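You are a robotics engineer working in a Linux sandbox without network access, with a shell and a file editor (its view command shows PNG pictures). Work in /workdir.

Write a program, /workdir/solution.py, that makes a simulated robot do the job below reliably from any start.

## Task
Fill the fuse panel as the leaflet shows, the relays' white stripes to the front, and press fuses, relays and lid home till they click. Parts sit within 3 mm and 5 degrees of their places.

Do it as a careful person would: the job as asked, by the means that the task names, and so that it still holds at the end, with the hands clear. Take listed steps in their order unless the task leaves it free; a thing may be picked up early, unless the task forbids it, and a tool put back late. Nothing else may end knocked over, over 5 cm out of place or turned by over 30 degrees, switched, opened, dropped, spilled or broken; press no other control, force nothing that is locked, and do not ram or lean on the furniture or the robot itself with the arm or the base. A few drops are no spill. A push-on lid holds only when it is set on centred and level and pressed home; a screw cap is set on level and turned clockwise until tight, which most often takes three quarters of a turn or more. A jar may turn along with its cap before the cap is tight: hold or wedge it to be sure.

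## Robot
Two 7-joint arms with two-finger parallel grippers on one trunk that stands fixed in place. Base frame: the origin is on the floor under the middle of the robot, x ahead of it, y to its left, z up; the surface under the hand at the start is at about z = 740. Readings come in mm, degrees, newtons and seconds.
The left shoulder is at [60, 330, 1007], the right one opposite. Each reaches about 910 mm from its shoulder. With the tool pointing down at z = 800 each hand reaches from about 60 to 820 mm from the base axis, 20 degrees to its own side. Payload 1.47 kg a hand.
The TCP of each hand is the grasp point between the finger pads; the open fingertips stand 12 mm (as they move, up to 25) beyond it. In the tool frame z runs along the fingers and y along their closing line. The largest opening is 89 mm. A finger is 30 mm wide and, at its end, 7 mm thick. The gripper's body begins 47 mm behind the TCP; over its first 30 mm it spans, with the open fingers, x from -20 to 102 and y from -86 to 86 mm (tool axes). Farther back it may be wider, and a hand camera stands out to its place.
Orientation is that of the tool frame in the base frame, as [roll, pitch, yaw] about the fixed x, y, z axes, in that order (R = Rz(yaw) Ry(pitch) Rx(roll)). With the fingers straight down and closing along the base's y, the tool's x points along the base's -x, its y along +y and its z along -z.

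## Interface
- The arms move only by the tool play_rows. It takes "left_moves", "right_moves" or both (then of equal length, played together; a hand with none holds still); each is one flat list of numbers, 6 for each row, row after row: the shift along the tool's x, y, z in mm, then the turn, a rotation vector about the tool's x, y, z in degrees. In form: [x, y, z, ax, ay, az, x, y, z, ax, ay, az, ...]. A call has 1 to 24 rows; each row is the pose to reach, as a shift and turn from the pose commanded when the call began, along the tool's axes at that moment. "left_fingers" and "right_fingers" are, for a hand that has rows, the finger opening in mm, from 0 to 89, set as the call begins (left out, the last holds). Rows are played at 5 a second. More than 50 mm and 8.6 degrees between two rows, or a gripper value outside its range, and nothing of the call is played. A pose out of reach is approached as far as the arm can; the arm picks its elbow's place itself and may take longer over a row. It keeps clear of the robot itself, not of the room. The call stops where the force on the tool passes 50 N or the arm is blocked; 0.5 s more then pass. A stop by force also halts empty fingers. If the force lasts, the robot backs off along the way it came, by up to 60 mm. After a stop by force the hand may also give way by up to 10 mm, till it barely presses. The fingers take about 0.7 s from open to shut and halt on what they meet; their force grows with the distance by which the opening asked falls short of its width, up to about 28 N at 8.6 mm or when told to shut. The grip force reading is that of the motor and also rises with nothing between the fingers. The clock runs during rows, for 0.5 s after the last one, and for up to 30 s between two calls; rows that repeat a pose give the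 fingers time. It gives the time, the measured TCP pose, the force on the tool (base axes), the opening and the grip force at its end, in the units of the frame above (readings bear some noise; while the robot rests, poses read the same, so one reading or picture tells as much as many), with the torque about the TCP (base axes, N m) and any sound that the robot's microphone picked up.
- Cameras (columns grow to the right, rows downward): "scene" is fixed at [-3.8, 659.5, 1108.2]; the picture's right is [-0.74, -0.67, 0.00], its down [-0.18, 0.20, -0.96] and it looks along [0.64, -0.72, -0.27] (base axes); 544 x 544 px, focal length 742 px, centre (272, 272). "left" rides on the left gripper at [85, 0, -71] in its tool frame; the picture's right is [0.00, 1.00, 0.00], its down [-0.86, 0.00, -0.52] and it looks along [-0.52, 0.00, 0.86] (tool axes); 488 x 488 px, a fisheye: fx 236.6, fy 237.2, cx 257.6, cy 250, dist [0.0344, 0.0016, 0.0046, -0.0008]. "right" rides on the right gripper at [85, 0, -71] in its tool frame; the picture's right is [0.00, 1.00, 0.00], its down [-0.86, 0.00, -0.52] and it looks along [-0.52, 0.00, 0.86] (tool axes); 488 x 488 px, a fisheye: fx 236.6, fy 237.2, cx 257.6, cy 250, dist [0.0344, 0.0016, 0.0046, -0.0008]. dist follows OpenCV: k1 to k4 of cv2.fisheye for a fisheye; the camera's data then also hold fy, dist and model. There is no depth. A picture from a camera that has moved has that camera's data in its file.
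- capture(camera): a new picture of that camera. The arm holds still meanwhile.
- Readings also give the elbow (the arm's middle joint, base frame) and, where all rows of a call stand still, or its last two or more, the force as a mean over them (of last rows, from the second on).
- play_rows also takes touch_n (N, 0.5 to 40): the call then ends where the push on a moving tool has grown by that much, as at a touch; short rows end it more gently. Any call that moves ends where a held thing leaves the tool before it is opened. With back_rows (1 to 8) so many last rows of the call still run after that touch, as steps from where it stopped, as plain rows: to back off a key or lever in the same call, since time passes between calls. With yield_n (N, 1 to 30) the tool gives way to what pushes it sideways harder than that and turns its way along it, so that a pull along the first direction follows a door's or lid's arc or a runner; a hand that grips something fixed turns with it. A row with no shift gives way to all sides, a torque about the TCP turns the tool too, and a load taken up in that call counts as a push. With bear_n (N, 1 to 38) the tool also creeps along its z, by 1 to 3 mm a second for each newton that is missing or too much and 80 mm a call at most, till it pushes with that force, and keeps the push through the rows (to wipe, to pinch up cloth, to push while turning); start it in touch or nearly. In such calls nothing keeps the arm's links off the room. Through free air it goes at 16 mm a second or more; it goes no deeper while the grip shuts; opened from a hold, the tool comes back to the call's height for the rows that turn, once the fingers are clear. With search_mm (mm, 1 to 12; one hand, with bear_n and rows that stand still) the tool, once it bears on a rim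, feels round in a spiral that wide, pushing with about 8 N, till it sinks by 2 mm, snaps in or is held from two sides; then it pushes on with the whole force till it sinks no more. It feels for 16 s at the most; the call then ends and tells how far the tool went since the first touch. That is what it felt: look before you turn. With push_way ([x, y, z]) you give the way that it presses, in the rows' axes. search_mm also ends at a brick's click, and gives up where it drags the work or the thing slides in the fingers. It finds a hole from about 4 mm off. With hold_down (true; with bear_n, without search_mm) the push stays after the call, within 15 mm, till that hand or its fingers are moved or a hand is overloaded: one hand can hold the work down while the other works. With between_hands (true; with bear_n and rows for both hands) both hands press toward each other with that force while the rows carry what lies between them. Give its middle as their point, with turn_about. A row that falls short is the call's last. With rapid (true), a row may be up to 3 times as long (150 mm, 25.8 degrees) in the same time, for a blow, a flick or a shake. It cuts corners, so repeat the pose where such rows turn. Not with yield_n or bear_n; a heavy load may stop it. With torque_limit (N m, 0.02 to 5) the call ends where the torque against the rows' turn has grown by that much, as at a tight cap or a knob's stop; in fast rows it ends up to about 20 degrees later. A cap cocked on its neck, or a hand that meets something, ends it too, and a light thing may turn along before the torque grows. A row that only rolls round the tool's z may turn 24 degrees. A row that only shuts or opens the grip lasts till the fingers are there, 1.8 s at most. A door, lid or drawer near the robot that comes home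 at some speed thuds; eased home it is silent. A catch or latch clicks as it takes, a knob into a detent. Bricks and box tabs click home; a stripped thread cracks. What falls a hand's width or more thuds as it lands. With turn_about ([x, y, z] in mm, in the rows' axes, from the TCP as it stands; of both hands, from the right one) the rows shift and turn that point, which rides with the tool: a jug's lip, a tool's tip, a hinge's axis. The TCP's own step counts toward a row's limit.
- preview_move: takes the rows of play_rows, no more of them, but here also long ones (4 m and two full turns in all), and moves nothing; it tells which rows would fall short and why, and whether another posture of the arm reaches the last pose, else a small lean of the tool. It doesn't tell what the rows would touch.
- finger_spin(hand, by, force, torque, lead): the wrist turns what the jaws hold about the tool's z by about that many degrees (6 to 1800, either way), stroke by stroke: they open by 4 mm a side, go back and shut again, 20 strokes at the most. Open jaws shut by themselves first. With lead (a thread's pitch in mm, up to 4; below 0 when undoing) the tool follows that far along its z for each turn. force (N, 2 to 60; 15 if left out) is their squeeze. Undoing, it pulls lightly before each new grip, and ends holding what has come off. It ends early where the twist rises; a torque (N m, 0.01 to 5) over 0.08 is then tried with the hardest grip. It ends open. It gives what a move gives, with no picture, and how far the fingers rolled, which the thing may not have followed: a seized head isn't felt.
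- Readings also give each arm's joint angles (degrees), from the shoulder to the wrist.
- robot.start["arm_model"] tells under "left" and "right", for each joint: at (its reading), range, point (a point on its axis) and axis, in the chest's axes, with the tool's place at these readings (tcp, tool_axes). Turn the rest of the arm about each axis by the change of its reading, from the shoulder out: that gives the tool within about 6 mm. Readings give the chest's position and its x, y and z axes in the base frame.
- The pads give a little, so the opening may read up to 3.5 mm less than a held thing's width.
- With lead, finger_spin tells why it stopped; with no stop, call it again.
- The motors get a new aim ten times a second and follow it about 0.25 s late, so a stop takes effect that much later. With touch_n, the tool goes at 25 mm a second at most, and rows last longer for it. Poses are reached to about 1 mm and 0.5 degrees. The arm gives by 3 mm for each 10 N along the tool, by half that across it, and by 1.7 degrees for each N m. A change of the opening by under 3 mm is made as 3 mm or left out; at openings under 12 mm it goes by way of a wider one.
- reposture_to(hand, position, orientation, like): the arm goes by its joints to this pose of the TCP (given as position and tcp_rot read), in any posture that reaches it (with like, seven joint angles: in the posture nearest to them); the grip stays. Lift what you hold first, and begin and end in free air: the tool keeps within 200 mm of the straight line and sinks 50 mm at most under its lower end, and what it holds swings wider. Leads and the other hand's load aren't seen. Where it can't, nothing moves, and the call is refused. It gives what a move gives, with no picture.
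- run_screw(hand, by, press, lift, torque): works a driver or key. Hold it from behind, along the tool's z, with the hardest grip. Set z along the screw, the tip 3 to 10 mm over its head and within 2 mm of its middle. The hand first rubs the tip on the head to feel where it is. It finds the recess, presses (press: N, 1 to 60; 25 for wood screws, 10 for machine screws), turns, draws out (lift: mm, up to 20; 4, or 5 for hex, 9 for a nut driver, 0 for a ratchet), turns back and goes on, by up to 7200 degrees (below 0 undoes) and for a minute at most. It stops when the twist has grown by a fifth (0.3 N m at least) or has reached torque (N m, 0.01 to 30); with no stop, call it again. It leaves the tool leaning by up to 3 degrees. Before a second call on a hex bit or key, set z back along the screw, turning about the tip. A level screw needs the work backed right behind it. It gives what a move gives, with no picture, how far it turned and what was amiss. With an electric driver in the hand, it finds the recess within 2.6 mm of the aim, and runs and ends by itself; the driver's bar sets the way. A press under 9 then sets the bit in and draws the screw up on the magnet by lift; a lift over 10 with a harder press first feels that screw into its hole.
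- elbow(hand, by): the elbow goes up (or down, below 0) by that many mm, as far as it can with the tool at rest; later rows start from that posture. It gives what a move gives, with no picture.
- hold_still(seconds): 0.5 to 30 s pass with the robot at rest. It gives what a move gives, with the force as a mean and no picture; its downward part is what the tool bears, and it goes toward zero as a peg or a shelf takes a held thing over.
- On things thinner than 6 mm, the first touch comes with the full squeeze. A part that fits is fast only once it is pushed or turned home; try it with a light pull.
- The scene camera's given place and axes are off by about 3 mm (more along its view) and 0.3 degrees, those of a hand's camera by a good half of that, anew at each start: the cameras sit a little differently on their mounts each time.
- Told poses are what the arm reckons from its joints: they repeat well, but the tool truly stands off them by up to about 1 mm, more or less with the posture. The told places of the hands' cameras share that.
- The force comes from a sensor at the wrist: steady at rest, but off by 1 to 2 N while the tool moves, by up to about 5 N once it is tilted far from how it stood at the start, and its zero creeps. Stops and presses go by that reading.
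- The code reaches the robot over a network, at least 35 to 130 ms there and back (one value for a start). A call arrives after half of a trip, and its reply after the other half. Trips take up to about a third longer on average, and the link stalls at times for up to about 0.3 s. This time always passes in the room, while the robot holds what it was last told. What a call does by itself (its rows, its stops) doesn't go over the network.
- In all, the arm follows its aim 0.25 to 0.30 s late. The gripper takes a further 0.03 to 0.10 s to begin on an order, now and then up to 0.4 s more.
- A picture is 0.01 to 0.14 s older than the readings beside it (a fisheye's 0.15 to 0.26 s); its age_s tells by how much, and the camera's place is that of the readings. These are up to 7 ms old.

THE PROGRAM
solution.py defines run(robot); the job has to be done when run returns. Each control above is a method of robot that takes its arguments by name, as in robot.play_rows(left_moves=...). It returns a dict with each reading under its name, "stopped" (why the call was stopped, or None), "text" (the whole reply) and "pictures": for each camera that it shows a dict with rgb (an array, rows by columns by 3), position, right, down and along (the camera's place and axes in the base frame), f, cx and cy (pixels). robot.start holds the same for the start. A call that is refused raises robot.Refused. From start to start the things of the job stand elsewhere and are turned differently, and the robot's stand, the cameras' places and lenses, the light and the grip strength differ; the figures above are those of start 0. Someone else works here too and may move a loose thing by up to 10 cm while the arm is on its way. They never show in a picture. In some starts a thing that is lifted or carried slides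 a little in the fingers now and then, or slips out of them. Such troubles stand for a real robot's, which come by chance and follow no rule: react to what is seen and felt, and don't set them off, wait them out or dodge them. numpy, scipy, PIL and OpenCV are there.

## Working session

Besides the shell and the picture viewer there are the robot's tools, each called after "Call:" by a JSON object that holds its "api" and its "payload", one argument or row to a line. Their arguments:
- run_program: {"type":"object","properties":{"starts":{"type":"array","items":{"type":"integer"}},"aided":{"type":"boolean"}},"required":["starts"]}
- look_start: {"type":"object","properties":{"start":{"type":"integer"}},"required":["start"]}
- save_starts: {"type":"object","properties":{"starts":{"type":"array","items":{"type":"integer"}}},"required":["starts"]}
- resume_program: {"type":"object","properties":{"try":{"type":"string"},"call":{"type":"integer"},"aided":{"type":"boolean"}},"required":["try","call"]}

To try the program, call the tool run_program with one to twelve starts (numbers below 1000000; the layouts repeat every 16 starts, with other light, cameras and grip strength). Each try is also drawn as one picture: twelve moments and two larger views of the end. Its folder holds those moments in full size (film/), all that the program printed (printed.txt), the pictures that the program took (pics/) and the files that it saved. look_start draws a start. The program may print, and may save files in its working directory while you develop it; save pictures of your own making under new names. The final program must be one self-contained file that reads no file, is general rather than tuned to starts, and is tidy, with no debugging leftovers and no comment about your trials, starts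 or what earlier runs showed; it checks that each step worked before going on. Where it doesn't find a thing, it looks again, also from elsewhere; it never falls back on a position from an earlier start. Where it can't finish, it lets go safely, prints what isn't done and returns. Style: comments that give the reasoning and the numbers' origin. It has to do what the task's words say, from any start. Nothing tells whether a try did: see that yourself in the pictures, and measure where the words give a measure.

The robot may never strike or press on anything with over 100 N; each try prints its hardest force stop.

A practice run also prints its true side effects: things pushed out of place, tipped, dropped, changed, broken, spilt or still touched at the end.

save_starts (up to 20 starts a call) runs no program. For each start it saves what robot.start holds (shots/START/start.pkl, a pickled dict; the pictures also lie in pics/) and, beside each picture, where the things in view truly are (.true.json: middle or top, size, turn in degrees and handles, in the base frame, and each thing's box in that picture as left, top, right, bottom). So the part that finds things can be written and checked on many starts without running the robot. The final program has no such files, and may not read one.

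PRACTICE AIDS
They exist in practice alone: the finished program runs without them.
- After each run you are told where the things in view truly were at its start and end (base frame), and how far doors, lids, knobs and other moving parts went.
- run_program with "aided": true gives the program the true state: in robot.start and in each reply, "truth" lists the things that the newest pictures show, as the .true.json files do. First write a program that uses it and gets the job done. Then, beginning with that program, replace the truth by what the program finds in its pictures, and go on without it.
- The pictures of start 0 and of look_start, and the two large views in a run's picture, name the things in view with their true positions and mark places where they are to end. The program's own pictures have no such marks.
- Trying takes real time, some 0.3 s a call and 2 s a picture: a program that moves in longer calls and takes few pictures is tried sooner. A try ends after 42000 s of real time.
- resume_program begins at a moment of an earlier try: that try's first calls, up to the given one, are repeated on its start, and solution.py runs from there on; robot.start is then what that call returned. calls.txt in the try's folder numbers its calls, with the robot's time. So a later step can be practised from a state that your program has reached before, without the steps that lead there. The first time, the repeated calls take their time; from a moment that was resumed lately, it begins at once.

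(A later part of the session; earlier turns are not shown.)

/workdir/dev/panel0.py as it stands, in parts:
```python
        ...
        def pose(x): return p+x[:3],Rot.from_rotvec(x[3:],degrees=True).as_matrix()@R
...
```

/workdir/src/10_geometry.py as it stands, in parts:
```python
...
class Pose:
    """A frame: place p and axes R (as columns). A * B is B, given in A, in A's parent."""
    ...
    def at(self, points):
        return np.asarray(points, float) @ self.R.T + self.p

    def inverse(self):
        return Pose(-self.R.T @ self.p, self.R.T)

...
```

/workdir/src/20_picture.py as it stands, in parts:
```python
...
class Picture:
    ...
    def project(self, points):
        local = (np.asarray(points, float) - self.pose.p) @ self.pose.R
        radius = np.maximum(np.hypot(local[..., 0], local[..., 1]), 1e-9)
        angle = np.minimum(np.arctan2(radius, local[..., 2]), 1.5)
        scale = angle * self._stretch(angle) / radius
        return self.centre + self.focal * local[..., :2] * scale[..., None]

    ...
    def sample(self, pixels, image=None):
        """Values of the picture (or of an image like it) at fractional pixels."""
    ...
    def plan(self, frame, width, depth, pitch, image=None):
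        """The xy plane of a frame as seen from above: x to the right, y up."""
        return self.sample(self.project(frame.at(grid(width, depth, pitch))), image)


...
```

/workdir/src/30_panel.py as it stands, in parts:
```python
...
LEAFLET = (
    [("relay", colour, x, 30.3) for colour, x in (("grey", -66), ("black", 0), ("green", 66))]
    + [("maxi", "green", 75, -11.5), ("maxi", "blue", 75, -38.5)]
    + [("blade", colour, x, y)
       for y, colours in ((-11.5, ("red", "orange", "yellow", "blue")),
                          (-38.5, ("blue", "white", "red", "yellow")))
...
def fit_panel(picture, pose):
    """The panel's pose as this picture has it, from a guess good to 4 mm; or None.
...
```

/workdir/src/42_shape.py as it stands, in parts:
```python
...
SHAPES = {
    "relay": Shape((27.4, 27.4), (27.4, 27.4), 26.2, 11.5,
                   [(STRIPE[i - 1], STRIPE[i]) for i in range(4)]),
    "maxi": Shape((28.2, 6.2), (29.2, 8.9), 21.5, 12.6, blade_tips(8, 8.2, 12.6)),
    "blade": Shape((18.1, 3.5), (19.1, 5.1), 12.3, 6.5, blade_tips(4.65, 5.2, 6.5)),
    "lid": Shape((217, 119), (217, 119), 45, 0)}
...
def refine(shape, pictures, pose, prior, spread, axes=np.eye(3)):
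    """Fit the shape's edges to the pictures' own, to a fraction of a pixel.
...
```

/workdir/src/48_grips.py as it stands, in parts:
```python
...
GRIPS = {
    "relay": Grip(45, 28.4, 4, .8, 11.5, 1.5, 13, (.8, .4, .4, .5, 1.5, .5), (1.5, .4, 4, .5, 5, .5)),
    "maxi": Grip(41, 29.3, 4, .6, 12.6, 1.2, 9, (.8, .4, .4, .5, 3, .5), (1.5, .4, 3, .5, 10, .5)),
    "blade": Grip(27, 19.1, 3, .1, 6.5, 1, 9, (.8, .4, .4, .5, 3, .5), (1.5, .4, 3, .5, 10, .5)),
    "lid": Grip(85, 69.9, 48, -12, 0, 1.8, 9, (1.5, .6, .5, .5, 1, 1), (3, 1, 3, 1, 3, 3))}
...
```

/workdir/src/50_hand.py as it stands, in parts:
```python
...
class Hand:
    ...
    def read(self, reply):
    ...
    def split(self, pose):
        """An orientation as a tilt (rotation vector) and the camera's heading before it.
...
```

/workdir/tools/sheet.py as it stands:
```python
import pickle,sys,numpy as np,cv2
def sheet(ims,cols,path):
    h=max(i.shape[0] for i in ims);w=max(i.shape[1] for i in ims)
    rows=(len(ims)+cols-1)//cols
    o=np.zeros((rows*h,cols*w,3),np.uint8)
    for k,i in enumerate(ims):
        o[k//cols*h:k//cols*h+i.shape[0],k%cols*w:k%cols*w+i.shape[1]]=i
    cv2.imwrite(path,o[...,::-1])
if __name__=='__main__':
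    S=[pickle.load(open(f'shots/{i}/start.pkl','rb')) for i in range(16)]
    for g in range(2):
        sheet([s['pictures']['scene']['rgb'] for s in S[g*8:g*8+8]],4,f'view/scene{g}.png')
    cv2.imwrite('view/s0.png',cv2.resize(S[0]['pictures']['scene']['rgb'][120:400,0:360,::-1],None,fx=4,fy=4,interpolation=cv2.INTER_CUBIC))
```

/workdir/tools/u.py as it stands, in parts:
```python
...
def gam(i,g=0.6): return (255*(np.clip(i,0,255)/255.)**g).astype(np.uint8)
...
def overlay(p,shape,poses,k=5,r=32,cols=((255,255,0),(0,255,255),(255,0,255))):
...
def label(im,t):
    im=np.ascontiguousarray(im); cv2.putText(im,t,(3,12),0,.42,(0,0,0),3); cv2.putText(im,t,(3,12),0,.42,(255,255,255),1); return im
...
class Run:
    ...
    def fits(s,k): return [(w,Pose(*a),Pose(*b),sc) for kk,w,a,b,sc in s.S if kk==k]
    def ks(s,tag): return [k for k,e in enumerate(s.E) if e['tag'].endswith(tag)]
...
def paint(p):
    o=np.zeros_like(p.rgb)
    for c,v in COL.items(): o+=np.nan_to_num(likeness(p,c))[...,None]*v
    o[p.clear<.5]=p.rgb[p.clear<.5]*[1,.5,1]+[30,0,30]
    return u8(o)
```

Call:
{"api": "run_program", "payload": {
  "starts": [0,2,1,5,6],
  "aided": true
}}

```text
start 0: the program ran to its end; ended at 525 s after 504 calls; force stops 1, the hardest at 50 N; side effects: none; picture: runs/031_start0/film.png
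truly, at the start (base frame, mm): grey relay middle [468.0, -312.0, 759.0], turned -98.0 degrees; black relay middle [576.0, -398.0, 754.0], turned 116.0 degrees; green relay middle [446.0, -157.0, 759.0], turned -120.0 degrees; green maxi fuse middle [696.0, 168.0, 764.0], turned -122.0 degrees; blue maxi fuse middle [728.0, 219.0, 764.0], turned -122.0 degrees; red blade fuse middle [567.0, 234.0, 757.0], turned -82.0 degrees; orange blade fuse middle [529.0, 182.0, 757.0], turned -82.0 degrees; yellow blade fuse middle [579.0, 143.0, 757.0], turned -82.0 degrees; blue blade fuse middle [517.0, 273.0, 757.0], turned -82.0 degrees; blue blade fuse middle [573.0, 188.0, 757.0], turned -82.0 degrees; white blade fuse middle [536.0, 137.0, 757.0], turned -82.0 degrees; red blade fuse middle [523.0, 228.0, 757.0], turned -82.0 degrees; yellow blade fuse middle [560.0, 279.0, 757.0], turned -82.0 degrees; panel lid middle [714.0, -313.0, 772.0], turned -92.0 degrees; long fuse holder middle [548.0, 208.0, 747.0], turned -82.0 degrees; short fuse holder middle [712.0, 194.0, 750.0], turned -122.0 degrees
truly, at the end (base frame, mm): grey relay middle [468.0, -312.0, 759.0], turned -98.0 degrees; black relay middle [576.0, -398.0, 754.0], turned 116.0 degrees; green relay middle [446.0, -157.0, 759.0], turned -120.0 degrees; green maxi fuse middle [696.0, 168.0, 764.0], turned -122.0 degrees; blue maxi fuse middle [728.0, 219.0, 764.0], turned -122.0 degrees; red blade fuse middle [601.0, -15.0, 779.0], turned -90.0 degrees; orange blade fuse middle [529.0, 182.0, 757.0], turned -82.0 degrees; yellow blade fuse middle [616.0, -47.0, 779.0], turned -93.0 degrees; blue blade fuse middle [517.0, 273.0, 757.0], turned -82.0 degrees; blue blade fuse middle [573.0, 188.0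, 757.0], turned -82.0 degrees; white blade fuse middle [536.0, 137.0, 757.0], turned -82.0 degrees; red blade fuse middle [632.0, 56.0, 779.0], turned -86.0 degrees; yellow blade fuse middle [628.0, -15.0, 779.0], turned -90.0 degrees; panel lid middle [714.0, -313.0, 772.0], turned -92.0 degrees; short fuse holder middle [712.0, 194.0, 750.0], turned -122.0 degrees; long fuse holder middle [548.0, 208.0, 747.0], turned -82.0 degrees
mode scan [432.8, 246.9, 1091.3]

start 2: the program ran to its end; ended at 582 s after 531 calls; force stops 0; side effects: none; picture: runs/031_start2/film.png
truly, at the start (base frame, mm): grey relay middle [470.0, -318.0, 759.0], turned -123.0 degrees; black relay middle [479.0, -491.0, 754.0], turned -87.0 degrees; green relay middle [489.0, -405.0, 759.0], turned -125.0 degrees; green maxi fuse middle [799.0, 34.0, 764.0], turned -61.0 degrees; blue maxi fuse middle [770.0, 86.0, 764.0], turned -61.0 degrees; red blade fuse middle [540.0, 35.0, 757.0], turned -118.0 degrees; orange blade fuse middle [480.0, 15.0, 757.0], turned -118.0 degrees; yellow blade fuse middle [497.0, -46.0, 757.0], turned -118.0 degrees; blue blade fuse middle [523.0, 96.0, 757.0], turned -118.0 degrees; blue blade fuse middle [518.0, -5.0, 757.0], turned -118.0 degrees; white blade fuse middle [458.0, -25.0, 757.0], turned -118.0 degrees; red blade fuse middle [501.0, 56.0, 757.0], turned -118.0 degrees; yellow blade fuse middle [562.0, 76.0, 757.0], turned -118.0 degrees; panel lid middle [658.0, -505.0, 772.0], turned -98.0 degrees; long fuse holder middle [510.0, 25.0, 747.0], turned -118.0 degrees; short fuse holder middle [784.0, 60.0, 750.0], turned -61.0 degrees
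truly, at the end (base frame, mm): grey relay middle [470.0, -318.0, 759.0], turned -123.0 degrees; black relay middle [479.0, -491.0, 754.0], turned -87.0 degrees; green relay middle [489.0, -405.0, 759.0], turned -125.0 degrees; green maxi fuse middle [799.0, 34.0, 764.0], turned -61.0 degrees; blue maxi fuse middle [770.0, 86.0, 764.0], turned -61.0 degrees; red blade fuse middle [601.0, -165.0, 779.0], turned -90.0 degrees; orange blade fuse middle [480.0, 15.0, 757.0], turned -118.0 degrees; yellow blade fuse middle [628.0, -165.0, 779.0], turned -90.0 degrees; blue blade fuse middle [523.0, 97.0, 757.0], turned -118.0 degrees; blue blade fuse middle [518.0, -5.0, 757.0], turned -118.0 degrees; white blade fuse middle [468.0, -8.0, 757.0], turned -118.0 degrees; red blade fuse middle [627.0, -96.0, 779.0], turned -96.0 degrees; yellow blade fuse middle [601.0, -199.0, 779.0], turned -90.0 degrees; panel lid middle [658.0, -505.0, 772.0], turned -98.0 degrees; long fuse holder middle [510.0, 25.0, 747.0], turned -118.0 degrees; short fuse holder middle [784.0, 60.0, 750.0], turned -61.0 degrees
mode scan [444.1, 130.1, 1033.4]

start 1: the program ran to its end; ended at 276 s after 182 calls; force stops 0; side effects: none; picture: runs/031_start1/film.png
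truly, at the start (base frame, mm): grey relay middle [599.0, -334.0, 759.0], turned -123.0 degrees; black relay middle [536.0, -332.0, 759.0], turned -117.0 degrees; green relay middle [570.0, -230.0, 754.0], turned -92.0 degrees; green maxi fuse middle [730.0, 88.0, 764.0], turned -88.0 degrees; blue maxi fuse middle [728.0, 148.0, 764.0], turned -88.0 degrees; red blade fuse middle [615.0, 206.0, 757.0], turned -61.0 degrees; orange blade fuse middle [600.0, 144.0, 757.0], turned -61.0 degrees; yellow blade fuse middle [660.0, 126.0, 757.0], turned -61.0 degrees; blue blade fuse middle [554.0, 224.0, 757.0], turned -61.0 degrees; blue blade fuse middle [638.0, 166.0, 757.0], turned -61.0 degrees; white blade fuse middle [622.0, 104.0, 757.0], turned -61.0 degrees; red blade fuse middle [577.0, 184.0, 757.0], turned -61.0 degrees; yellow blade fuse middle [593.0, 246.0, 757.0], turned -61.0 degrees; panel lid middle [781.0, -336.0, 772.0], turned -109.0 degrees; long fuse holder middle [607.0, 175.0, 747.0], turned -61.0 degrees
truly, at the end (base frame, mm): grey relay middle [599.0, -334.0, 759.0], turned -123.0 degrees; black relay middle [536.0, -332.0, 759.0], turned -117.0 degrees; green relay middle [570.0, -230.0, 754.0], turned -92.0 degrees; green maxi fuse middle [730.0, 88.0, 764.0], turned -88.0 degrees; blue maxi fuse middle [728.0, 148.0, 764.0], turned -88.0 degrees; red blade fuse middle [651.0, -65.0, 779.0], turned -90.0 degrees; orange blade fuse middle [600.0, 144.0, 757.0], turned -61.0 degrees; yellow blade fuse middle [678.0, -65.0, 779.0], turned -90.0 degrees; blue blade fuse middle [554.0, 224.0, 757.0], turned -61.0 degrees; blue blade fuse middle [638.0, 166.0, 757.0], turned -61.0 degrees; white blade fuse middle [622.0, 104.0, 757.0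], turned -61.0 degrees; red blade fuse middle [678.0, 3.0, 782.0], turned -90.0 degrees; yellow blade fuse middle [654.0, -99.0, 784.0], turned -90.0 degrees; panel lid middle [781.0, -336.0, 772.0], turned -109.0 degrees; short fuse holder middle [729.0, 118.0, 750.0], turned -88.0 degrees; long fuse holder middle [607.0, 175.0, 747.0], turned -61.0 degrees
mode yield [396.4, 238.5, 1052.5]

start 5: the program ran to its end; ended at 303 s after 247 calls; force stops 0; side effects: none; picture: runs/031_start5/film.png
truly, at the start (base frame, mm): grey relay middle [531.0, -202.0, 759.0], turned -85.0 degrees; black relay middle [650.0, -267.0, 754.0], turned -148.0 degrees; green relay middle [608.0, -202.0, 759.0], turned -89.0 degrees; green maxi fuse middle [818.0, 151.0, 764.0], turned -99.0 degrees; blue maxi fuse middle [828.0, 211.0, 764.0], turned -99.0 degrees; red blade fuse middle [635.0, 230.0, 757.0], turned -75.0 degrees; orange blade fuse middle [605.0, 174.0, 757.0], turned -75.0 degrees; yellow blade fuse middle [659.0, 141.0, 757.0], turned -75.0 degrees; blue blade fuse middle [580.0, 263.0, 757.0], turned -75.0 degrees; blue blade fuse middle [647.0, 186.0, 757.0], turned -75.0 degrees; white blade fuse middle [617.0, 130.0, 757.0], turned -75.0 degrees; red blade fuse middle [593.0, 219.0, 757.0], turned -75.0 degrees; yellow blade fuse middle [623.0, 275.0, 757.0], turned -75.0 degrees; panel lid middle [784.0, -288.0, 772.0], turned -72.0 degrees; long fuse holder middle [620.0, 202.0, 747.0], turned -75.0 degrees
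truly, at the end (base frame, mm): grey relay middle [531.0, -202.0, 759.0], turned -85.0 degrees; black relay middle [650.0, -267.0, 754.0], turned -148.0 degrees; green relay middle [608.0, -202.0, 759.0], turned -89.0 degrees; green maxi fuse middle [819.0, 151.0, 764.0], turned -99.0 degrees; blue maxi fuse middle [828.0, 211.0, 764.0], turned -99.0 degrees; red blade fuse middle [678.0, 53.0, 779.0], turned -90.0 degrees; orange blade fuse middle [605.0, 174.0, 757.0], turned -75.0 degrees; yellow blade fuse middle [678.0, -15.0, 779.0], turned -90.0 degrees; blue blade fuse middle [582.0, 261.0, 757.0], turned -75.0 degrees; blue blade fuse middle [647.0, 186.0, 757.0], turned -75.0 degrees; white blade fuse middle [617.0, 130.0, 757.0], turned -75.0 degrees; red blade fuse middle [651.0, -13.0, 783.0], turned -90.0 degrees; yellow blade fuse middle [651.0, -49.0, 782.0], turned -90.0 degrees; panel lid middle [784.0, -288.0, 772.0], turned -72.0 degrees; long fuse holder middle [620.0, 202.0, 747.0], turned -75.0 degrees; short fuse holder middle [823.0, 181.0, 750.0], turned -99.0 degrees
mode ff [454.7, 323.0, 1052.1]

start 6: the program ran to its end; ended at 325 s after 271 calls; force stops 0; side effects: none; picture: runs/031_start6/film.png
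truly, at the start (base frame, mm): grey relay middle [500.0, -255.0, 759.0], turned -96.0 degrees; black relay middle [547.0, -418.0, 759.0], turned -121.0 degrees; green relay middle [422.0, -202.0, 759.0], turned -57.0 degrees; green maxi fuse middle [797.0, 173.0, 764.0], turned -105.0 degrees; blue maxi fuse middle [812.0, 231.0, 764.0], turned -105.0 degrees; red blade fuse middle [593.0, 216.0, 757.0], turned -59.0 degrees; orange blade fuse middle [579.0, 154.0, 757.0], turned -59.0 degrees; yellow blade fuse middle [640.0, 137.0, 757.0], turned -59.0 degrees; blue blade fuse middle [532.0, 233.0, 757.0], turned -59.0 degrees; blue blade fuse middle [617.0, 176.0, 757.0], turned -59.0 degrees; white blade fuse middle [602.0, 114.0, 757.0], turned -59.0 degrees; red blade fuse middle [555.0, 193.0, 757.0], turned -59.0 degrees; yellow blade fuse middle [570.0, 255.0, 757.0], turned -59.0 degrees; panel lid middle [714.0, -343.0, 772.0], turned -95.0 degrees; long fuse holder middle [586.0, 185.0, 747.0], turned -59.0 degrees
truly, at the end (base frame, mm): grey relay middle [500.0, -255.0, 759.0], turned -96.0 degrees; black relay middle [547.0, -418.0, 759.0], turned -121.0 degrees; green relay middle [422.0, -202.0, 759.0], turned -57.0 degrees; green maxi fuse middle [797.0, 173.0, 764.0], turned -105.0 degrees; blue maxi fuse middle [812.0, 231.0, 764.0], turned -105.0 degrees; red blade fuse middle [628.0, 3.0, 782.0], turned -90.0 degrees; orange blade fuse middle [579.0, 154.0, 757.0], turned -59.0 degrees; yellow blade fuse middle [628.0, -65.0, 779.0], turned -90.0 degrees; blue blade fuse middle [532.0, 233.0, 757.0], turned -59.0 degrees; blue blade fuse middle [617.0, 176.0, 757.0], turned -59.0 degrees; white blade fuse middle [602.0, 114.0, 757.0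], turned -59.0 degrees; red blade fuse middle [601.0, -65.0, 779.0], turned -90.0 degrees; yellow blade fuse middle [601.0, -99.0, 781.0], turned -90.0 degrees; panel lid middle [714.0, -343.0, 772.0], turned -95.0 degrees; long fuse holder middle [586.0, 185.0, 747.0], turned -59.0 degrees; leaflet middle [931.0, -127.0, 873.0], turned -100.0 degrees
mode ff [411.5, 213.2, 1047.1]
```

```bash
cd /workdir && for s in 0 2 1 5 6; do echo "--- $s"; cut -c1-235 runs/031_start$s/trace.txt; done
```

```text
--- 0
== red -83 -11.5 left lean 11
(0, 0) xy 0.3 0.0  | 7.4/2 7.4/3 6.3/5 5.5/6 5.4/9 5.4/10 5.4/13 5.2/14 | side 1 2 1 2 1 2 1 | y -3.1 0.7 tilt 2
(0, 0.6) xy 0.1 -0.7  | 7.8/0 7.4/2 6.4/4 6.4/6 5.6/6 5.4/8 5.4/11 5.4/12 5.3/15 | side 1 1 2 0 1 1 1 0 | y -3.0 0.5 tilt 1
(0, 1.2) xy 0.2 0.0  | 8.1/0 7.4/2 6.9/4 5.9/5 5.4/6 5.4/8 5.4/11 5.2/11 5.1/14 | side 1 1 0 1 0 2 1 1 | y -2.8 1.0 tilt 1
(0, 1.8) xy -0.4 -0.2  | 7.6/0 7.3/2 6.2/4 5.9/5 5.5/7 5.5/9 5.4/11 5.1/13 4.6/15 | side 1 1 1 1 1 2 2 2 | y -4.0 -0.9 tilt 3
(0, 2.6) xy 0.6 0.0  | 7.8/-0 6.9/2 6.3/3 5.8/5 5.3/7 5.3/8 5.2/11 5.1/12 4.8/13 | side 1 0 1 2 0 2 1 1 | y -3.2 1.9 tilt 7
(0, 3.6) xy 0.2 0.4  | 7.3/2 6.6/2 5.4/4 4.9/6 4.9/10 5.1/10 4.7/13 4.5/14 | side 1 1 1 3 2 3 1 | y -3.3 -0.4 tilt 12
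(0, -0.6) xy 0.6 0.1  | 7.0/-0 5.8/2 5.8/5 5.8/6 5.8/9 5.8/11 5.8/12 5.8/15 | side 1 0 2 2 0 1 2 | y -2.7 0.4 tilt 12
(0, -1.2) xy 0.2 -0.1  | 5.8/1 5.8/4 5.8/6 5.8/8 5.8/10 5.9/12 5.9/13 | side 2 2 2 1 1 1 | y -3.5 1.8 tilt 12
(0, -1.8) xy 0.2 0.1  | 6.6/-0 5.6/2 5.6/6 5.6/6 5.6/9 5.6/11 5.6/12 5.6/15 | side 0 2 1 2 1 1 2 | y -3.1 2.1 tilt 13
(0, -2.6) xy 0.4 -0.3  | 6.6/-0 5.6/2 5.6/5 5.6/6 5.6/9 5.6/12 5.6/14 | side 0 0 1 2 3 1 | y -2.2 1.2 tilt 13
(0, -3.6) xy 0.0 -0.0  | 6.7/-0 5.5/2 5.5/5 5.5/6 5.6/8 5.6/11 5.6/12 5.6/15 | side 1 2 2 0 2 0 1 | y -4.4 1.2 tilt 13
 xy -0.2 0.2  | 5.7/1 5.7/3 5.7/6 5.7/8 5.7/9 5.7/12 5.6/15 5.7/17 5.7/17 5.4/19 5.2/20 4.8/22 4.3/23 3.4/24 2.9/26 1.9/26 0.5/26 -2.9/1 | side 1 2 2 0 0 2 1 0 2 1 3 2 2 3 3 4 0 | y -3.7 4.2 tilt 55
 end ([632.0, 56.0, 779.0], 90)
== yellow -15 -11.5 left lean 11
(0, 0) xy 0.2 0.1  | 8.7/1 8.0/3 7.3/4 7.0/6 6.7/7 6.4/10 6.4/11 6.3/13 | side 1 1 0 1 3 2 1 | y -1.1 3.1 tilt 1
(0.6, 0) xy 0.4 -0.1  | 8.2/1 7.9/2 7.4/4 7.3/7 7.3/9 7.2/11 7.2/12 7.2/15 | side 1 1 2 2 1 1 1 | y -1.6 1.5 tilt 1
(1.2, 0) xy -0.1 -0.2  | 8.6/1 7.7/2 7.5/6 7.5/6 7.5/8 7.5/11 7.5/13 7.3/15 | side 0 2 1 0 1 2 1 | y -2.6 2.0 tilt 3
(1.8, 0) xy -0.1 -0.1  | 7.9/0 7.5/3 7.5/5 7.5/7 7.5/8 7.5/9 7.5/12 7.5/14 | side 1 2 2 0 1 0 1 | y -2.4 2.1 tilt 2
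(2.6, 0) xy 0.3 -0.1  | 7.4/0 7.4/3 7.5/5 7.5/7 7.5/8 7.5/10 7.5/12 7.5/14 | side 1 2 2 2 2 1 0 | y -2.5 3.3 tilt 3
(-0.6, 0) xy 0.5 0.5  | 8.4/1 7.9/3 7.0/4 6.7/7 6.5/9 6.3/12 6.2/12 6.0/14 | side 2 0 1 2 4 3 2 | y -0.7 1.6 tilt 1
(-1.2, 0) xy 0.5 -0.5  | 8.9/0 7.8/2 7.3/4 6.7/6 6.6/8 6.3/10 6.2/11 6.0/13 5.9/15 | side 0 1 1 1 2 1 0 1 | y -1.6 2.2 tilt 1
(-1.8, 0) xy 0.5 -0.4  | 8.5/1 7.8/2 7.1/5 6.7/7 6.3/10 6.3/11 6.0/13 5.9/14 | side 2 1 2 3 2 1 2 | y -1.9 0.9 tilt 1
(-2.6, 0) xy -0.0 -0.5  | 7.1/2 7.1/3 7.0/6 7.0/9 6.9/9 6.7/12 6.5/13 6.3/14 | side 2 2 2 0 1 1 1 | y -3.0 0.0 tilt 2
 xy 0.1 -0.2 CLICK | 8.1/1 7.4/4 6.8/6 6.6/8 6.6/10 6.6/11 6.5/14 6.3/15 6.0/16 5.9/18 5.8/21 3.7/21 3.7/22 3.5/24 -0.3/20 | side 2 1 3 2 1 3 1 1 0 2 0 1 0 3 | y -3.3 5.1 tilt 2
 end ([628.0, -15.0, 779.0], 1)
the fingers met something on the way down
the fingers met something on the way down
== red -15 -38.5 left lean 9
 xy -0.4 -0.4 CLICK | 8.2/-0 8.2/2 7.1/4 6.2/5 6.1/8 6.1/8 6.0/10 5.9/14 5.9/14 5.7/17 5.6/18 3.7/18 3.4/19 3.2/22 -0.1/19 | side 1 2 0 2 0 1 1 0 1 1 0 3 1 2 | y -5.2 5.3 tilt 4
 end ([601.0, -15.0, 779.0], 2)
== yellow 19 -38.5 left lean 10
 xy 0.8 0.3  | 6.5/2 5.6/3 5.1/6 4.6/7 4.6/9 4.4/11 4.2/12 4.2/15 4.2/17 4.1/18 4.0/21 3.7/21 2.9/23 2.0/24 1.5/25 1.0/27 0.8/28 0.3/29 -0.6/31 -1.3/32 -2.7/31 | side 2 2 1 1 3 2 1 2 1 1 1 1 2 1 1 1 1 1 2 3 | y 2.7 6.8 tilt 36
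 end ([616.0, -47.0, 779.0], 90)
--- 2
== red -83 -11.5 left lean 11
(0, 0) xy 0.2 -0.1  | 8.2/0 7.7/2 6.8/4 6.1/6 6.1/8 6.1/9 6.0/11 6.0/13 6.0/14 | side 2 0 2 2 1 2 1 2 | y -0.9 1.6 tilt 1
(0, 0.6) xy -0.0 0.4  | 7.9/1 7.4/3 6.6/5 6.2/7 6.2/7 5.9/9 5.7/11 5.6/12 5.5/13 | side 1 2 3 1 1 1 1 1 | y -4.7 0.8 tilt 1
(0, 1.2) xy 0.4 -0.0  | 7.8/2 6.9/4 6.6/5 6.2/7 6.1/10 5.9/11 5.8/13 5.8/14 | side 1 1 1 2 2 1 2 | y -0.5 3.0 tilt 4
(0, 1.8) xy -0.4 -0.1  | 7.9/2 7.4/3 6.9/4 6.5/5 6.2/7 6.1/8 5.9/10 5.8/11 5.8/14 | side 1 2 2 1 1 1 0 1 | y -5.2 0.7 tilt 4
(0, 2.6) xy -0.2 -0.2  | 8.6/0 7.6/2 6.9/4 6.6/5 6.3/6 6.2/7 6.1/10 6.1/11 6.0/12 5.9/14 | side 1 1 0 1 0 1 1 2 1 | y -3.8 1.7 tilt 7
(0, 3.6) xy -0.0 -0.6  | 7.9/1 7.0/3 6.9/4 6.5/5 6.2/6 6.1/9 6.1/9 6.2/11 6.1/12 6.1/14 | side 1 1 0 0 2 1 0 1 1 | y -3.0 2.2 tilt 11
(0, -0.6) xy 0.4 -0.1  | 6.8/0 6.8/3 6.7/5 6.8/6 6.8/9 6.8/11 6.8/11 6.8/14 | side 1 2 1 2 1 1 1 | y -2.2 1.1 tilt 11
(0, -1.2) xy 0.6 0.1  | 6.6/0 6.6/3 6.7/5 6.7/6 6.6/9 6.7/10 6.7/12 6.6/13 6.4/15 | side 0 0 0 2 1 1 1 2 | y -2.1 1.8 tilt 14
(0, -1.8) xy 0.2 0.6  | 7.8/0 6.4/3 6.4/2 6.4/5 6.4/7 6.4/10 6.4/10 6.4/12 6.3/14 | side 1 0 1 1 2 0 1 0 | y -2.2 2.9 tilt 14
(0, -2.6) xy 0.9 -0.5  | 6.2/1 6.1/4 6.1/4 6.1/7 6.2/8 6.1/11 6.1/12 6.2/13 6.2/15 | side 2 0 1 0 1 2 1 0 | y -2.5 2.7 tilt 14
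(0, -3.6) xy -0.4 0.1  | 7.7/0 6.2/4 6.2/2 6.1/5 6.2/6 6.2/7 6.2/8 6.2/11 6.2/12 6.2/14 | side 1 0 2 1 1 2 0 1 1 | y -3.7 2.2 tilt 14
 xy -0.2 0.1  | 6.8/0 6.1/2 6.1/5 6.1/7 6.1/8 6.1/11 6.2/12 6.2/14 6.1/15 6.0/17 6.0/18 5.9/19 5.6/21 4.8/21 4.1/22 3.4/23 2.2/24 1.7/25 0.1/24 -3.0/22 | side 0 2 1 1 3 1 1 1 1 1 3 2 2 3 3 3 3 4 6 | y -0.8 3.5 tilt 56
 end ([627.0, -96.0, 779.0], 90)
== yellow -15 -11.5 right lean 10
(0, 0) xy -0.3 0.3  | 6.4/-0 5.6/2 5.3/4 5.0/4 4.8/5 4.5/7 4.3/9 4.1/11 3.9/13 3.9/15 | side 3 2 1 1 2 1 2 1 2 | y -6.7 -0.1 tilt 1
(0.6, 0) xy -0.1 0.0  | 6.6/0 5.6/2 5.4/3 4.9/5 4.9/7 4.8/9 4.7/10 4.2/12 4.1/14 | side 2 2 1 0 1 0 1 1 | y -5.6 1.4 tilt 0
(1.2, 0) xy 0.9 -0.1  | 5.9/0 5.4/2 5.4/4 5.3/7 5.3/9 5.4/12 5.4/13 5.3/15 | side 0 1 3 2 2 1 2 | y -2.9 -1.3 tilt 1
(1.8, 0) xy 0.1 -0.2  | 6.5/0 5.2/2 5.1/6 5.1/8 5.2/10 5.2/12 5.2/14 | side 1 2 3 1 1 0 | y -2.9 0.2 tilt 1
(2.6, 0) xy 0.0 0.3  | 5.1/2 5.1/4 5.1/6 5.2/9 5.2/9 5.2/13 5.2/15 | side 1 1 2 0 1 1 | y -2.8 -0.9 tilt 1
(-0.6, 0) xy -0.2 0.3  | 6.8/-0 5.8/2 5.1/4 4.8/5 4.3/8 4.1/9 3.9/12 3.8/13 3.1/14 | side 0 1 1 2 2 2 1 1 | y -3.9 -0.7 tilt 1
(-1.2, 0) xy 0.0 0.4  | 6.5/0 5.5/2 5.2/4 4.9/5 4.7/6 4.5/8 4.0/10 3.8/12 3.6/15 | side 1 1 2 1 0 1 0 2 | y -3.9 -1.6 tilt 1
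(-1.8, 0) xy 0.2 -0.1  | 6.0/2 5.3/4 4.6/6 4.5/7 4.4/9 4.4/11 4.3/14 | side 1 1 1 2 1 3 | y -2.2 -0.9 tilt 2
(-2.6, 0) xy 0.0 0.0  | 5.9/2 5.2/4 5.1/6 5.1/8 5.1/9 5.1/13 5.0/14 | side 2 2 1 0 2 2 | y -4.1 -0.5 tilt 2
 xy 0.0 0.2 CLICK | 6.2/1 5.6/3 4.9/5 4.5/6 4.3/9 4.2/10 4.0/13 4.0/14 3.8/16 3.5/19 2.0/18 2.0/20 1.7/22 -2.1/18 | side 0 1 1 1 1 1 0 1 1 0 1 0 3 | y -6.4 -2.3 tilt 0
 end ([628.0, -165.0, 779.0], 0)
the right hand was stopped: stopped in row 14 (right hand): the arm was blocked (forearm on something outside); the commanded pose is now the measured one
the fingers met something on the way down
== red -15 -38.5 right lean 11
 xy 0.5 0.4 CLICK | 7.1/1 6.7/3 6.4/4 5.9/6 5.6/8 5.4/9 5.2/12 5.1/13 4.9/15 4.7/16 4.2/19 3.4/19 3.2/22 3.1/22 2.3/23 0.1/24 -0.2/24 -3.4/23 | side 1 2 1 1 1 1 2 1 2 1 1 1 1 1 0 2 4 | y -10.4 -1.9 tilt 4
 end ([601.0, -165.0, 779.0], 2)
== yellow 19 -38.5 right lean 8
 xy -0.1 0.4 CLICK | 7.2/1 6.6/4 6.1/5 5.9/6 5.6/9 5.5/10 5.2/13 5.1/14 5.0/17 5.0/19 4.8/19 4.5/22 2.9/21 2.8/23 2.0/25 1.3/26 -2.2/22 | side 1 1 0 2 0 2 0 2 1 1 0 2 1 0 1 3 | y -9.8 -2.1 tilt 3
 end ([601.0, -199.0, 779.0], 2)
--- 1
== red -83 -11.5 left lean 9
 bear 7 0.1 -0.7 6.7 F -0.1 0.1 7.5 rot 0.0 -0.2 -0.1 ([678.0, 2.0, 785.0], 0) 3.0s 
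 bear 13 0.2 -0.5 6.4 F -0.8 1.0 13.9 rot -0.3 -0.1 -0.1 ([678.0, 2.0, 785.0], 0) 3.0s 
 bear 19 -0.0 -0.4 6.4 F -0.5 0.8 19.8 rot -0.5 -0.5 -0.0 ([678.0, 2.0, 785.0], 0) 3.0s 
 bear 26 1.0 0.5 2.5 F 0.4 0.3 25.5 rot -0.8 -1.0 -0.1 ([679.0, 2.0, 784.0], 5) 3.0s 
 bear 32 1.3 0.9 -1.5 F 0.5 0.1 32.4 rot -1.1 -1.4 -0.0 ([679.0, 3.0, 782.0], 7) 3.0s 
 end ([678.0, 3.0, 782.0], 2)
== yellow -15 -11.5 left lean 10
 bear 7 -0.4 -0.8 5.1 F -0.4 -0.4 6.0 rot -0.2 -0.3 0.1 ([678.0, -66.0, 785.0], 2) 3.0s 
 bear 13 -0.3 -0.5 4.8 F -1.2 1.2 13.1 rot -0.5 -0.2 0.1 ([678.0, -66.0, 785.0], 3) 3.0s 
 bear 19 -0.2 0.1 2.6 F -0.6 0.7 18.5 rot -0.4 -0.4 -0.0 ([678.0, -65.0, 782.0], 3) 3.0s 
 bear 26 -1.0 0.3 -1.9 F -0.2 0.4 25.5 rot -0.7 -1.0 -0.1 ([678.0, -65.0, 779.0], 2) 3.0s heard: snap
 end ([678.0, -65.0, 779.0], 0)
the left hand was stopped: stopped in row 13 (left hand): the arm was blocked (hand on something outside); the commanded pose is now the measured one
the left hand was stopped: stopped in row 13 (left hand): the arm was blocked; the commanded pose is now the measured one
== red -15 -38.5 left lean 7
 bear 7 0.4 -0.7 5.8 F -1.3 -0.1 7.1 rot -0.3 0.3 -0.2 ([652.0, -67.0, 785.0], 3) 3.0s hardest press of base, trunk or arm so far: 38 N
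 bear 13 0.2 -0.5 5.4 F -0.1 -0.4 12.8 rot -0.1 0.0 -0.1 ([651.0, -66.0, 785.0], 3) 3.0s hardest press of base, trunk or arm so far: 38 N
 bear 19 0.2 0.2 4.4 F -0.1 1.5 18.3 rot -0.0 0.3 -0.1 ([652.0, -66.0, 784.0], 4) 3.0s hardest press of base, trunk or arm so far: 38 N
 bear 26 0.0 0.7 -2.7 F -0.9 0.5 25.3 rot -0.3 -0.1 -0.1 ([651.0, -65.0, 779.0], 3) 3.0s heard: snap; hardest press of base, trunk or arm so far: 38 N
 end ([651.0, -65.0, 779.0], 1)
== yellow 19 -38.5 left lean 8
 bear 7 -0.5 -0.2 3.7 F -1.3 1.0 7.3 rot -0.2 -0.0 0.3 ([652.0, -100.0, 785.0], 5) 3.0s hardest press of base, trunk or arm so far: 38 N
 bear 13 -0.7 0.0 3.7 F -0.9 0.9 13.1 rot -0.5 -0.5 0.2 ([652.0, -100.0, 785.0], 5) 3.0s hardest press of base, trunk or arm so far: 38 N
 bear 19 -0.6 0.2 3.2 F -0.6 1.0 19.7 rot -0.7 -0.5 0.2 ([652.0, -100.0, 785.0], 5) 2.9s hardest press of base, trunk or arm so far: 38 N
 bear 26 2.1 1.0 -0.2 F 1.1 1.6 26.0 rot -1.0 -1.0 0.2 ([654.0, -99.0, 784.0], 16) 3.0s hardest press of base, trunk or arm so far: 38 N
 bear 32 3.3 1.0 -2.2 F 1.4 0.8 31.7 rot -1.2 -1.2 0.3 ([655.0, -99.0, 783.0], 24) 3.0s hardest press of base, trunk or arm so far: 38 N
 end ([654.0, -99.0, 784.0], 20)
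--- 5
== red -83 -11.5 left lean 11
 xy 0.2 0.0 CLICK | 8.3/0 7.8/2 7.0/4 6.5/5 6.2/6 6.2/8 6.2/10 6.1/12 6.1/14 6.0/15 6.0/17 6.1/18 6.0/21 3.0/19 2.9/20 2.5/23 -1.5/19 | side 0 2 0 0 1 1 1 1 1 1 0 1 2 2 1 4 | y -5.2 6.1 tilt 4
 end ([678.0, 53.0, 779.0], 2)
== yellow -15 -11.5 left lean 12
 xy 0.4 0.4 CLICK | 9.1/0 8.1/2 7.6/4 7.3/6 7.3/7 7.3/10 7.2/12 6.6/12 6.6/14 6.5/17 4.8/17 4.8/19 4.7/19 4.4/22 0.9/19 | side 3 2 3 1 2 3 2 1 2 2 2 2 2 2 | y 1.1 8.2 tilt 2
 end ([678.0, -15.0, 779.0], 1)
the left hand was stopped: stopped in row 12 (left hand): the arm was blocked (forearm on something outside); the commanded pose is now the measured one
the fingers met something on the way down
== red -15 -38.5 left lean 10
 xy 0.1 -0.0  | 8.1/1 7.6/3 7.1/5 6.8/7 6.8/10 6.9/11 6.8/13 6.7/14 6.7/15 6.2/16 6.2/18 6.2/20 4.8/20 4.8/22 3.4/22 3.3/23 1.5/23 0.8/24 0.1/25 -0.9/25 -1.7/26 -2.4/27 -2.8/28 | side 2 1 3 4 3 2 0 1 1 1 1 2 0 1 1 1 1 1 2 1 3 2 | y -7.
 end ([651.0, -15.0, 782.0], 1)
== yellow 19 -38.5 left lean 12
 xy -0.2 -0.0  | 6.2/0 6.2/2 5.3/4 5.3/5 5.3/7 5.3/9 5.3/10 5.3/12 5.3/13 5.0/14 5.0/17 4.3/16 4.3/19 4.2/20 4.2/22 2.0/21 2.0/24 0.6/24 -0.4/24 -0.6/25 -1.6/26 -2.0/27 -2.6/28 | side 1 2 1 1 2 1 0 1 1 1 2 1 0 0 3 1 1 2 2 0 2 2 | y -10
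 end ([651.0, -49.0, 782.0], 1)
--- 6
== red -83 -11.5 left lean 8
 xy 0.0 -0.3  | 7.4/0 6.9/3 6.6/4 5.6/7 5.5/8 5.4/9 5.2/11 5.1/12 5.1/14 4.8/16 4.8/17 4.6/19 4.6/20 3.3/21 3.3/22 2.8/24 1.1/25 0.6/26 0.1/26 -0.8/27 -1.9/28 -2.6/29 | side 1 0 2 0 1 1 1 0 2 0 1 1 1 1 1 0 0 1 0 1 1 | y -10.0 5.7 tilt 
 end ([628.0, 3.0, 782.0], 1)
== yellow -15 -11.5 left lean 10
 xy 0.4 0.0 CLICK | 9.3/1 8.4/4 7.5/5 7.5/6 7.3/8 7.1/10 7.0/11 6.6/13 6.6/15 6.6/17 6.6/18 5.1/18 5.1/19 5.0/21 4.7/22 0.6/19 | side 2 1 1 2 1 1 1 2 2 1 1 0 1 1 3 | y -3.8 4.9 tilt 3
 end ([628.0, -65.0, 779.0], 2)
the fingers shut to 0.0 mm, not to 19.1
the fingers shut to 0.0 mm, not to 19.1
== red -15 -38.5 left lean 8
 xy 0.4 -0.9 CLICK | 7.5/2 7.2/3 6.5/4 6.1/6 6.0/8 5.7/10 5.7/11 5.5/13 5.3/15 5.3/16 5.3/17 5.3/19 4.0/18 4.0/20 3.7/23 -1.0/19 | side 0 1 2 1 3 0 1 2 2 1 1 2 1 1 1 | y -5.9 3.3 tilt 0
 end ([601.0, -65.0, 779.0], 0)
== yellow 19 -38.5 left lean 8
 xy 0.3 0.2  | 8.4/0 7.3/2 6.8/5 6.4/6 6.1/7 6.0/9 5.8/10 5.7/12 5.6/12 5.5/15 5.4/16 5.3/19 5.3/19 5.1/21 5.1/23 3.7/22 3.7/24 3.4/25 2.4/26 2.1/28 1.1/29 0.9/29 -0.2/31 -1.1/32 -1.1/33 -1.1/36 | side 0 1 2 1 0 1 1 2 1 0 2 1 1 0 2 2 1
 end ([601.0, -99.0, 781.0], 0)
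```

```bash
cd /workdir && cat > /tmp/a.py <<'E'
exec(open('/workdir/tools/u.py').read())
R=Run('030_start1'); ks=R.ks('seat'); print(ks)
res={}
for k in ks[-3:]+[k for k in range(380,510) if R.E[k]['tag'].endswith('inspect')][:60]:
    p=R[k]; pan=fit_panel(p,Pose(*p.e['panel']))
    if not pan: continue
    for kind,c,x,y in LEAFLET[3:-1]:
        if (c,x)==('blue',19) or c=='white': continue
        home=pan*Pose([x,y,GRIPS[kind].seat]); sh=SHAPES[kind]
        if np.linalg.norm(home.p-p.pose.p)>200 or p.sample(p.project(home.at(sh.corners)),p.clear).min()<.9: continue
        f=refine(sh,[p],home,home,(1.5,1.5,.01,.01,.01,.01),pan.R)
        res.setdefault((c,x,y),[]).append(home.inverse().at(f.p)[:2])
for k,v in res.items(): print(k,len(v),np.median(v,0),np.std(v,0))
p=R[ks[-1]]; pan=fit_panel(p,Pose(*p.e['panel']))
im=p.plan(pan,220,120,.14); cv2.imwrite('view/a.png',gam(im,.7)[...,::-1])
E
python3 /tmp/a.py; grep -n "blade white" -A14 runs/030_start12/printed.txt | cut -c1-200
```

```text
[20, 67, 72, 77, 84, 108, 139, 217, 222, 227, 232, 237]
('red', -83, -11.5) 7 [-0.06 -0.13] [0.1  0.44]
('orange', -49, -11.5) 9 [-0.91 -0.09] [0.15 0.17]
('yellow', -15, -11.5) 46 [ 0.26 -0.11] [0.28 0.15]
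('red', -15, -38.5) 51 [ 0.38 -0.51] [0.28 0.37]
('green', 75, -11.5) 36 [-0.21 -0.26] [0.25 0.38]
('blue', 75, -38.5) 36 [-0.12 -0.37] [0.29 0.54]
('blue', -83, -38.5) 14 [-0.23  0.36] [0.33 0.36]
106:[925 1180s] ===== blade white -49 -38.5
107-[932 1189s] examine #138 540 46 [0.82, 0.34, 0.28, 0.35, 0.4, 0.28, 0.21] at 539.5 42.9 756.6 yaw -113 tilt 0 | err 1.5 -1.1 -0.4 yaw -114.0 tilt 0
108-white blade: it is no longer where it was seen
109-[951 1220s] examine #141 537 38 [0.02, 0.81, 0.35, 0.3, 0.32, 0.39, 0.27, 0.17] at 539.5 42.6 756.0 yaw -114 tilt 0 | err 1.5 -1.4 -1.0 yaw -114.0 tilt 0
110-white blade: it is no longer where it was seen
111-[969 1251s] examine #144 538 40 [0.01, 0.79, 0.31, 0.25, 0.33, 0.38, 0.29, 0.18] at 539.8 42.8 756.5 yaw -114 tilt 0 | err 1.8 -1.2 -0.5 yaw -114.0 tilt 0
112-[977 1259s] examine #146 537 40 [0.82, 0.35, 0.27, 0.33, 0.4, 0.29, 0.2] at 539.6 43.0 756.8 yaw -114 tilt 0 | err 1.6 -1.0 -0.2 yaw -114.0 tilt 0
113-[988 1274s] examine #148 689 -57 [0.26, 0.2, 0.19, 0.2, 0.16, 0.2, 0.14] None
114-[996 1282s] examine #150 644 -143 [0.39, 0.27, 0.27, 0.29, 0.35, 0.44, 0.36] None
115-[1004 1291s] examine #152 690 -304 [0.25, 0.21, 0.24, 0.19, 0.19, 0.19, 0.13] None
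116-[1012 1300s] examine #154 665 -203 [0.4, 0.53, 0.2, 0.28, 0.31, 0.52, 0.41] at 670.6 -203.3 781.6 yaw -91 tilt 0 | err 132.6 -247.3 24.6 yaw -114.0 tilt 0
117-white blade: it is no longer where it was seen
118-[1027 1319s] examine #158 647 -127 [0.04, 0.36, 0.37, 0.3, 0.35, 0.42, 0.4, 0.28] None
119-[1035 1327s] examine #160 666 -271 [0.4, 0.54, 0.15, 0.27, 0.2, 0.31, 0.44] at 669.0 -263.5 784.8 yaw -91 tilt 0 | err 131.0 -307.5 27.8 yaw -114.0 tilt 0
120-white blade: the fingers met something on the way down
```

```bash
cd /workdir && cat > tools/v_pick.py <<'E'
exec(open('/workdir/tools/u.py').read())
ims=[]; cols=sys.argv[1].split(',')
for n in sys.argv[2:]:
    R=Run(n); seen=set()
    for k in R.ks('pick'):
        st=R.E[k]['step']
        if st[1] not in cols or st[0]!='blade' or st in seen: continue
        seen.add(st); p=R[k]; F=R.fits(k); poses=[F[-1][2],F[0][1]]
        a=label(overlay(p,SHAPES[st[0]],poses,k=4,r=41),'%s #%d %.2f'%(n,k,F[0][3])); p.rgb=paint(p).astype(np.float32)
        ims.append(np.vstack([a,overlay(p,SHAPES[st[0]],poses,k=4,r=41)]))
ims=ims[:10]
rows=[np.hstack(ims[i:i+5]+[np.zeros_like(ims[0])]*(5-len(ims[i:i+5]))) for i in range(0,len(ims),5)]
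cv2.imwrite('/workdir/view/m.png',np.vstack(rows)[...,::-1])
E
python3 tools/v_pick.py orange,white,yellow 030_start0 030_start1 030_start12
```

```text
(no output)
```

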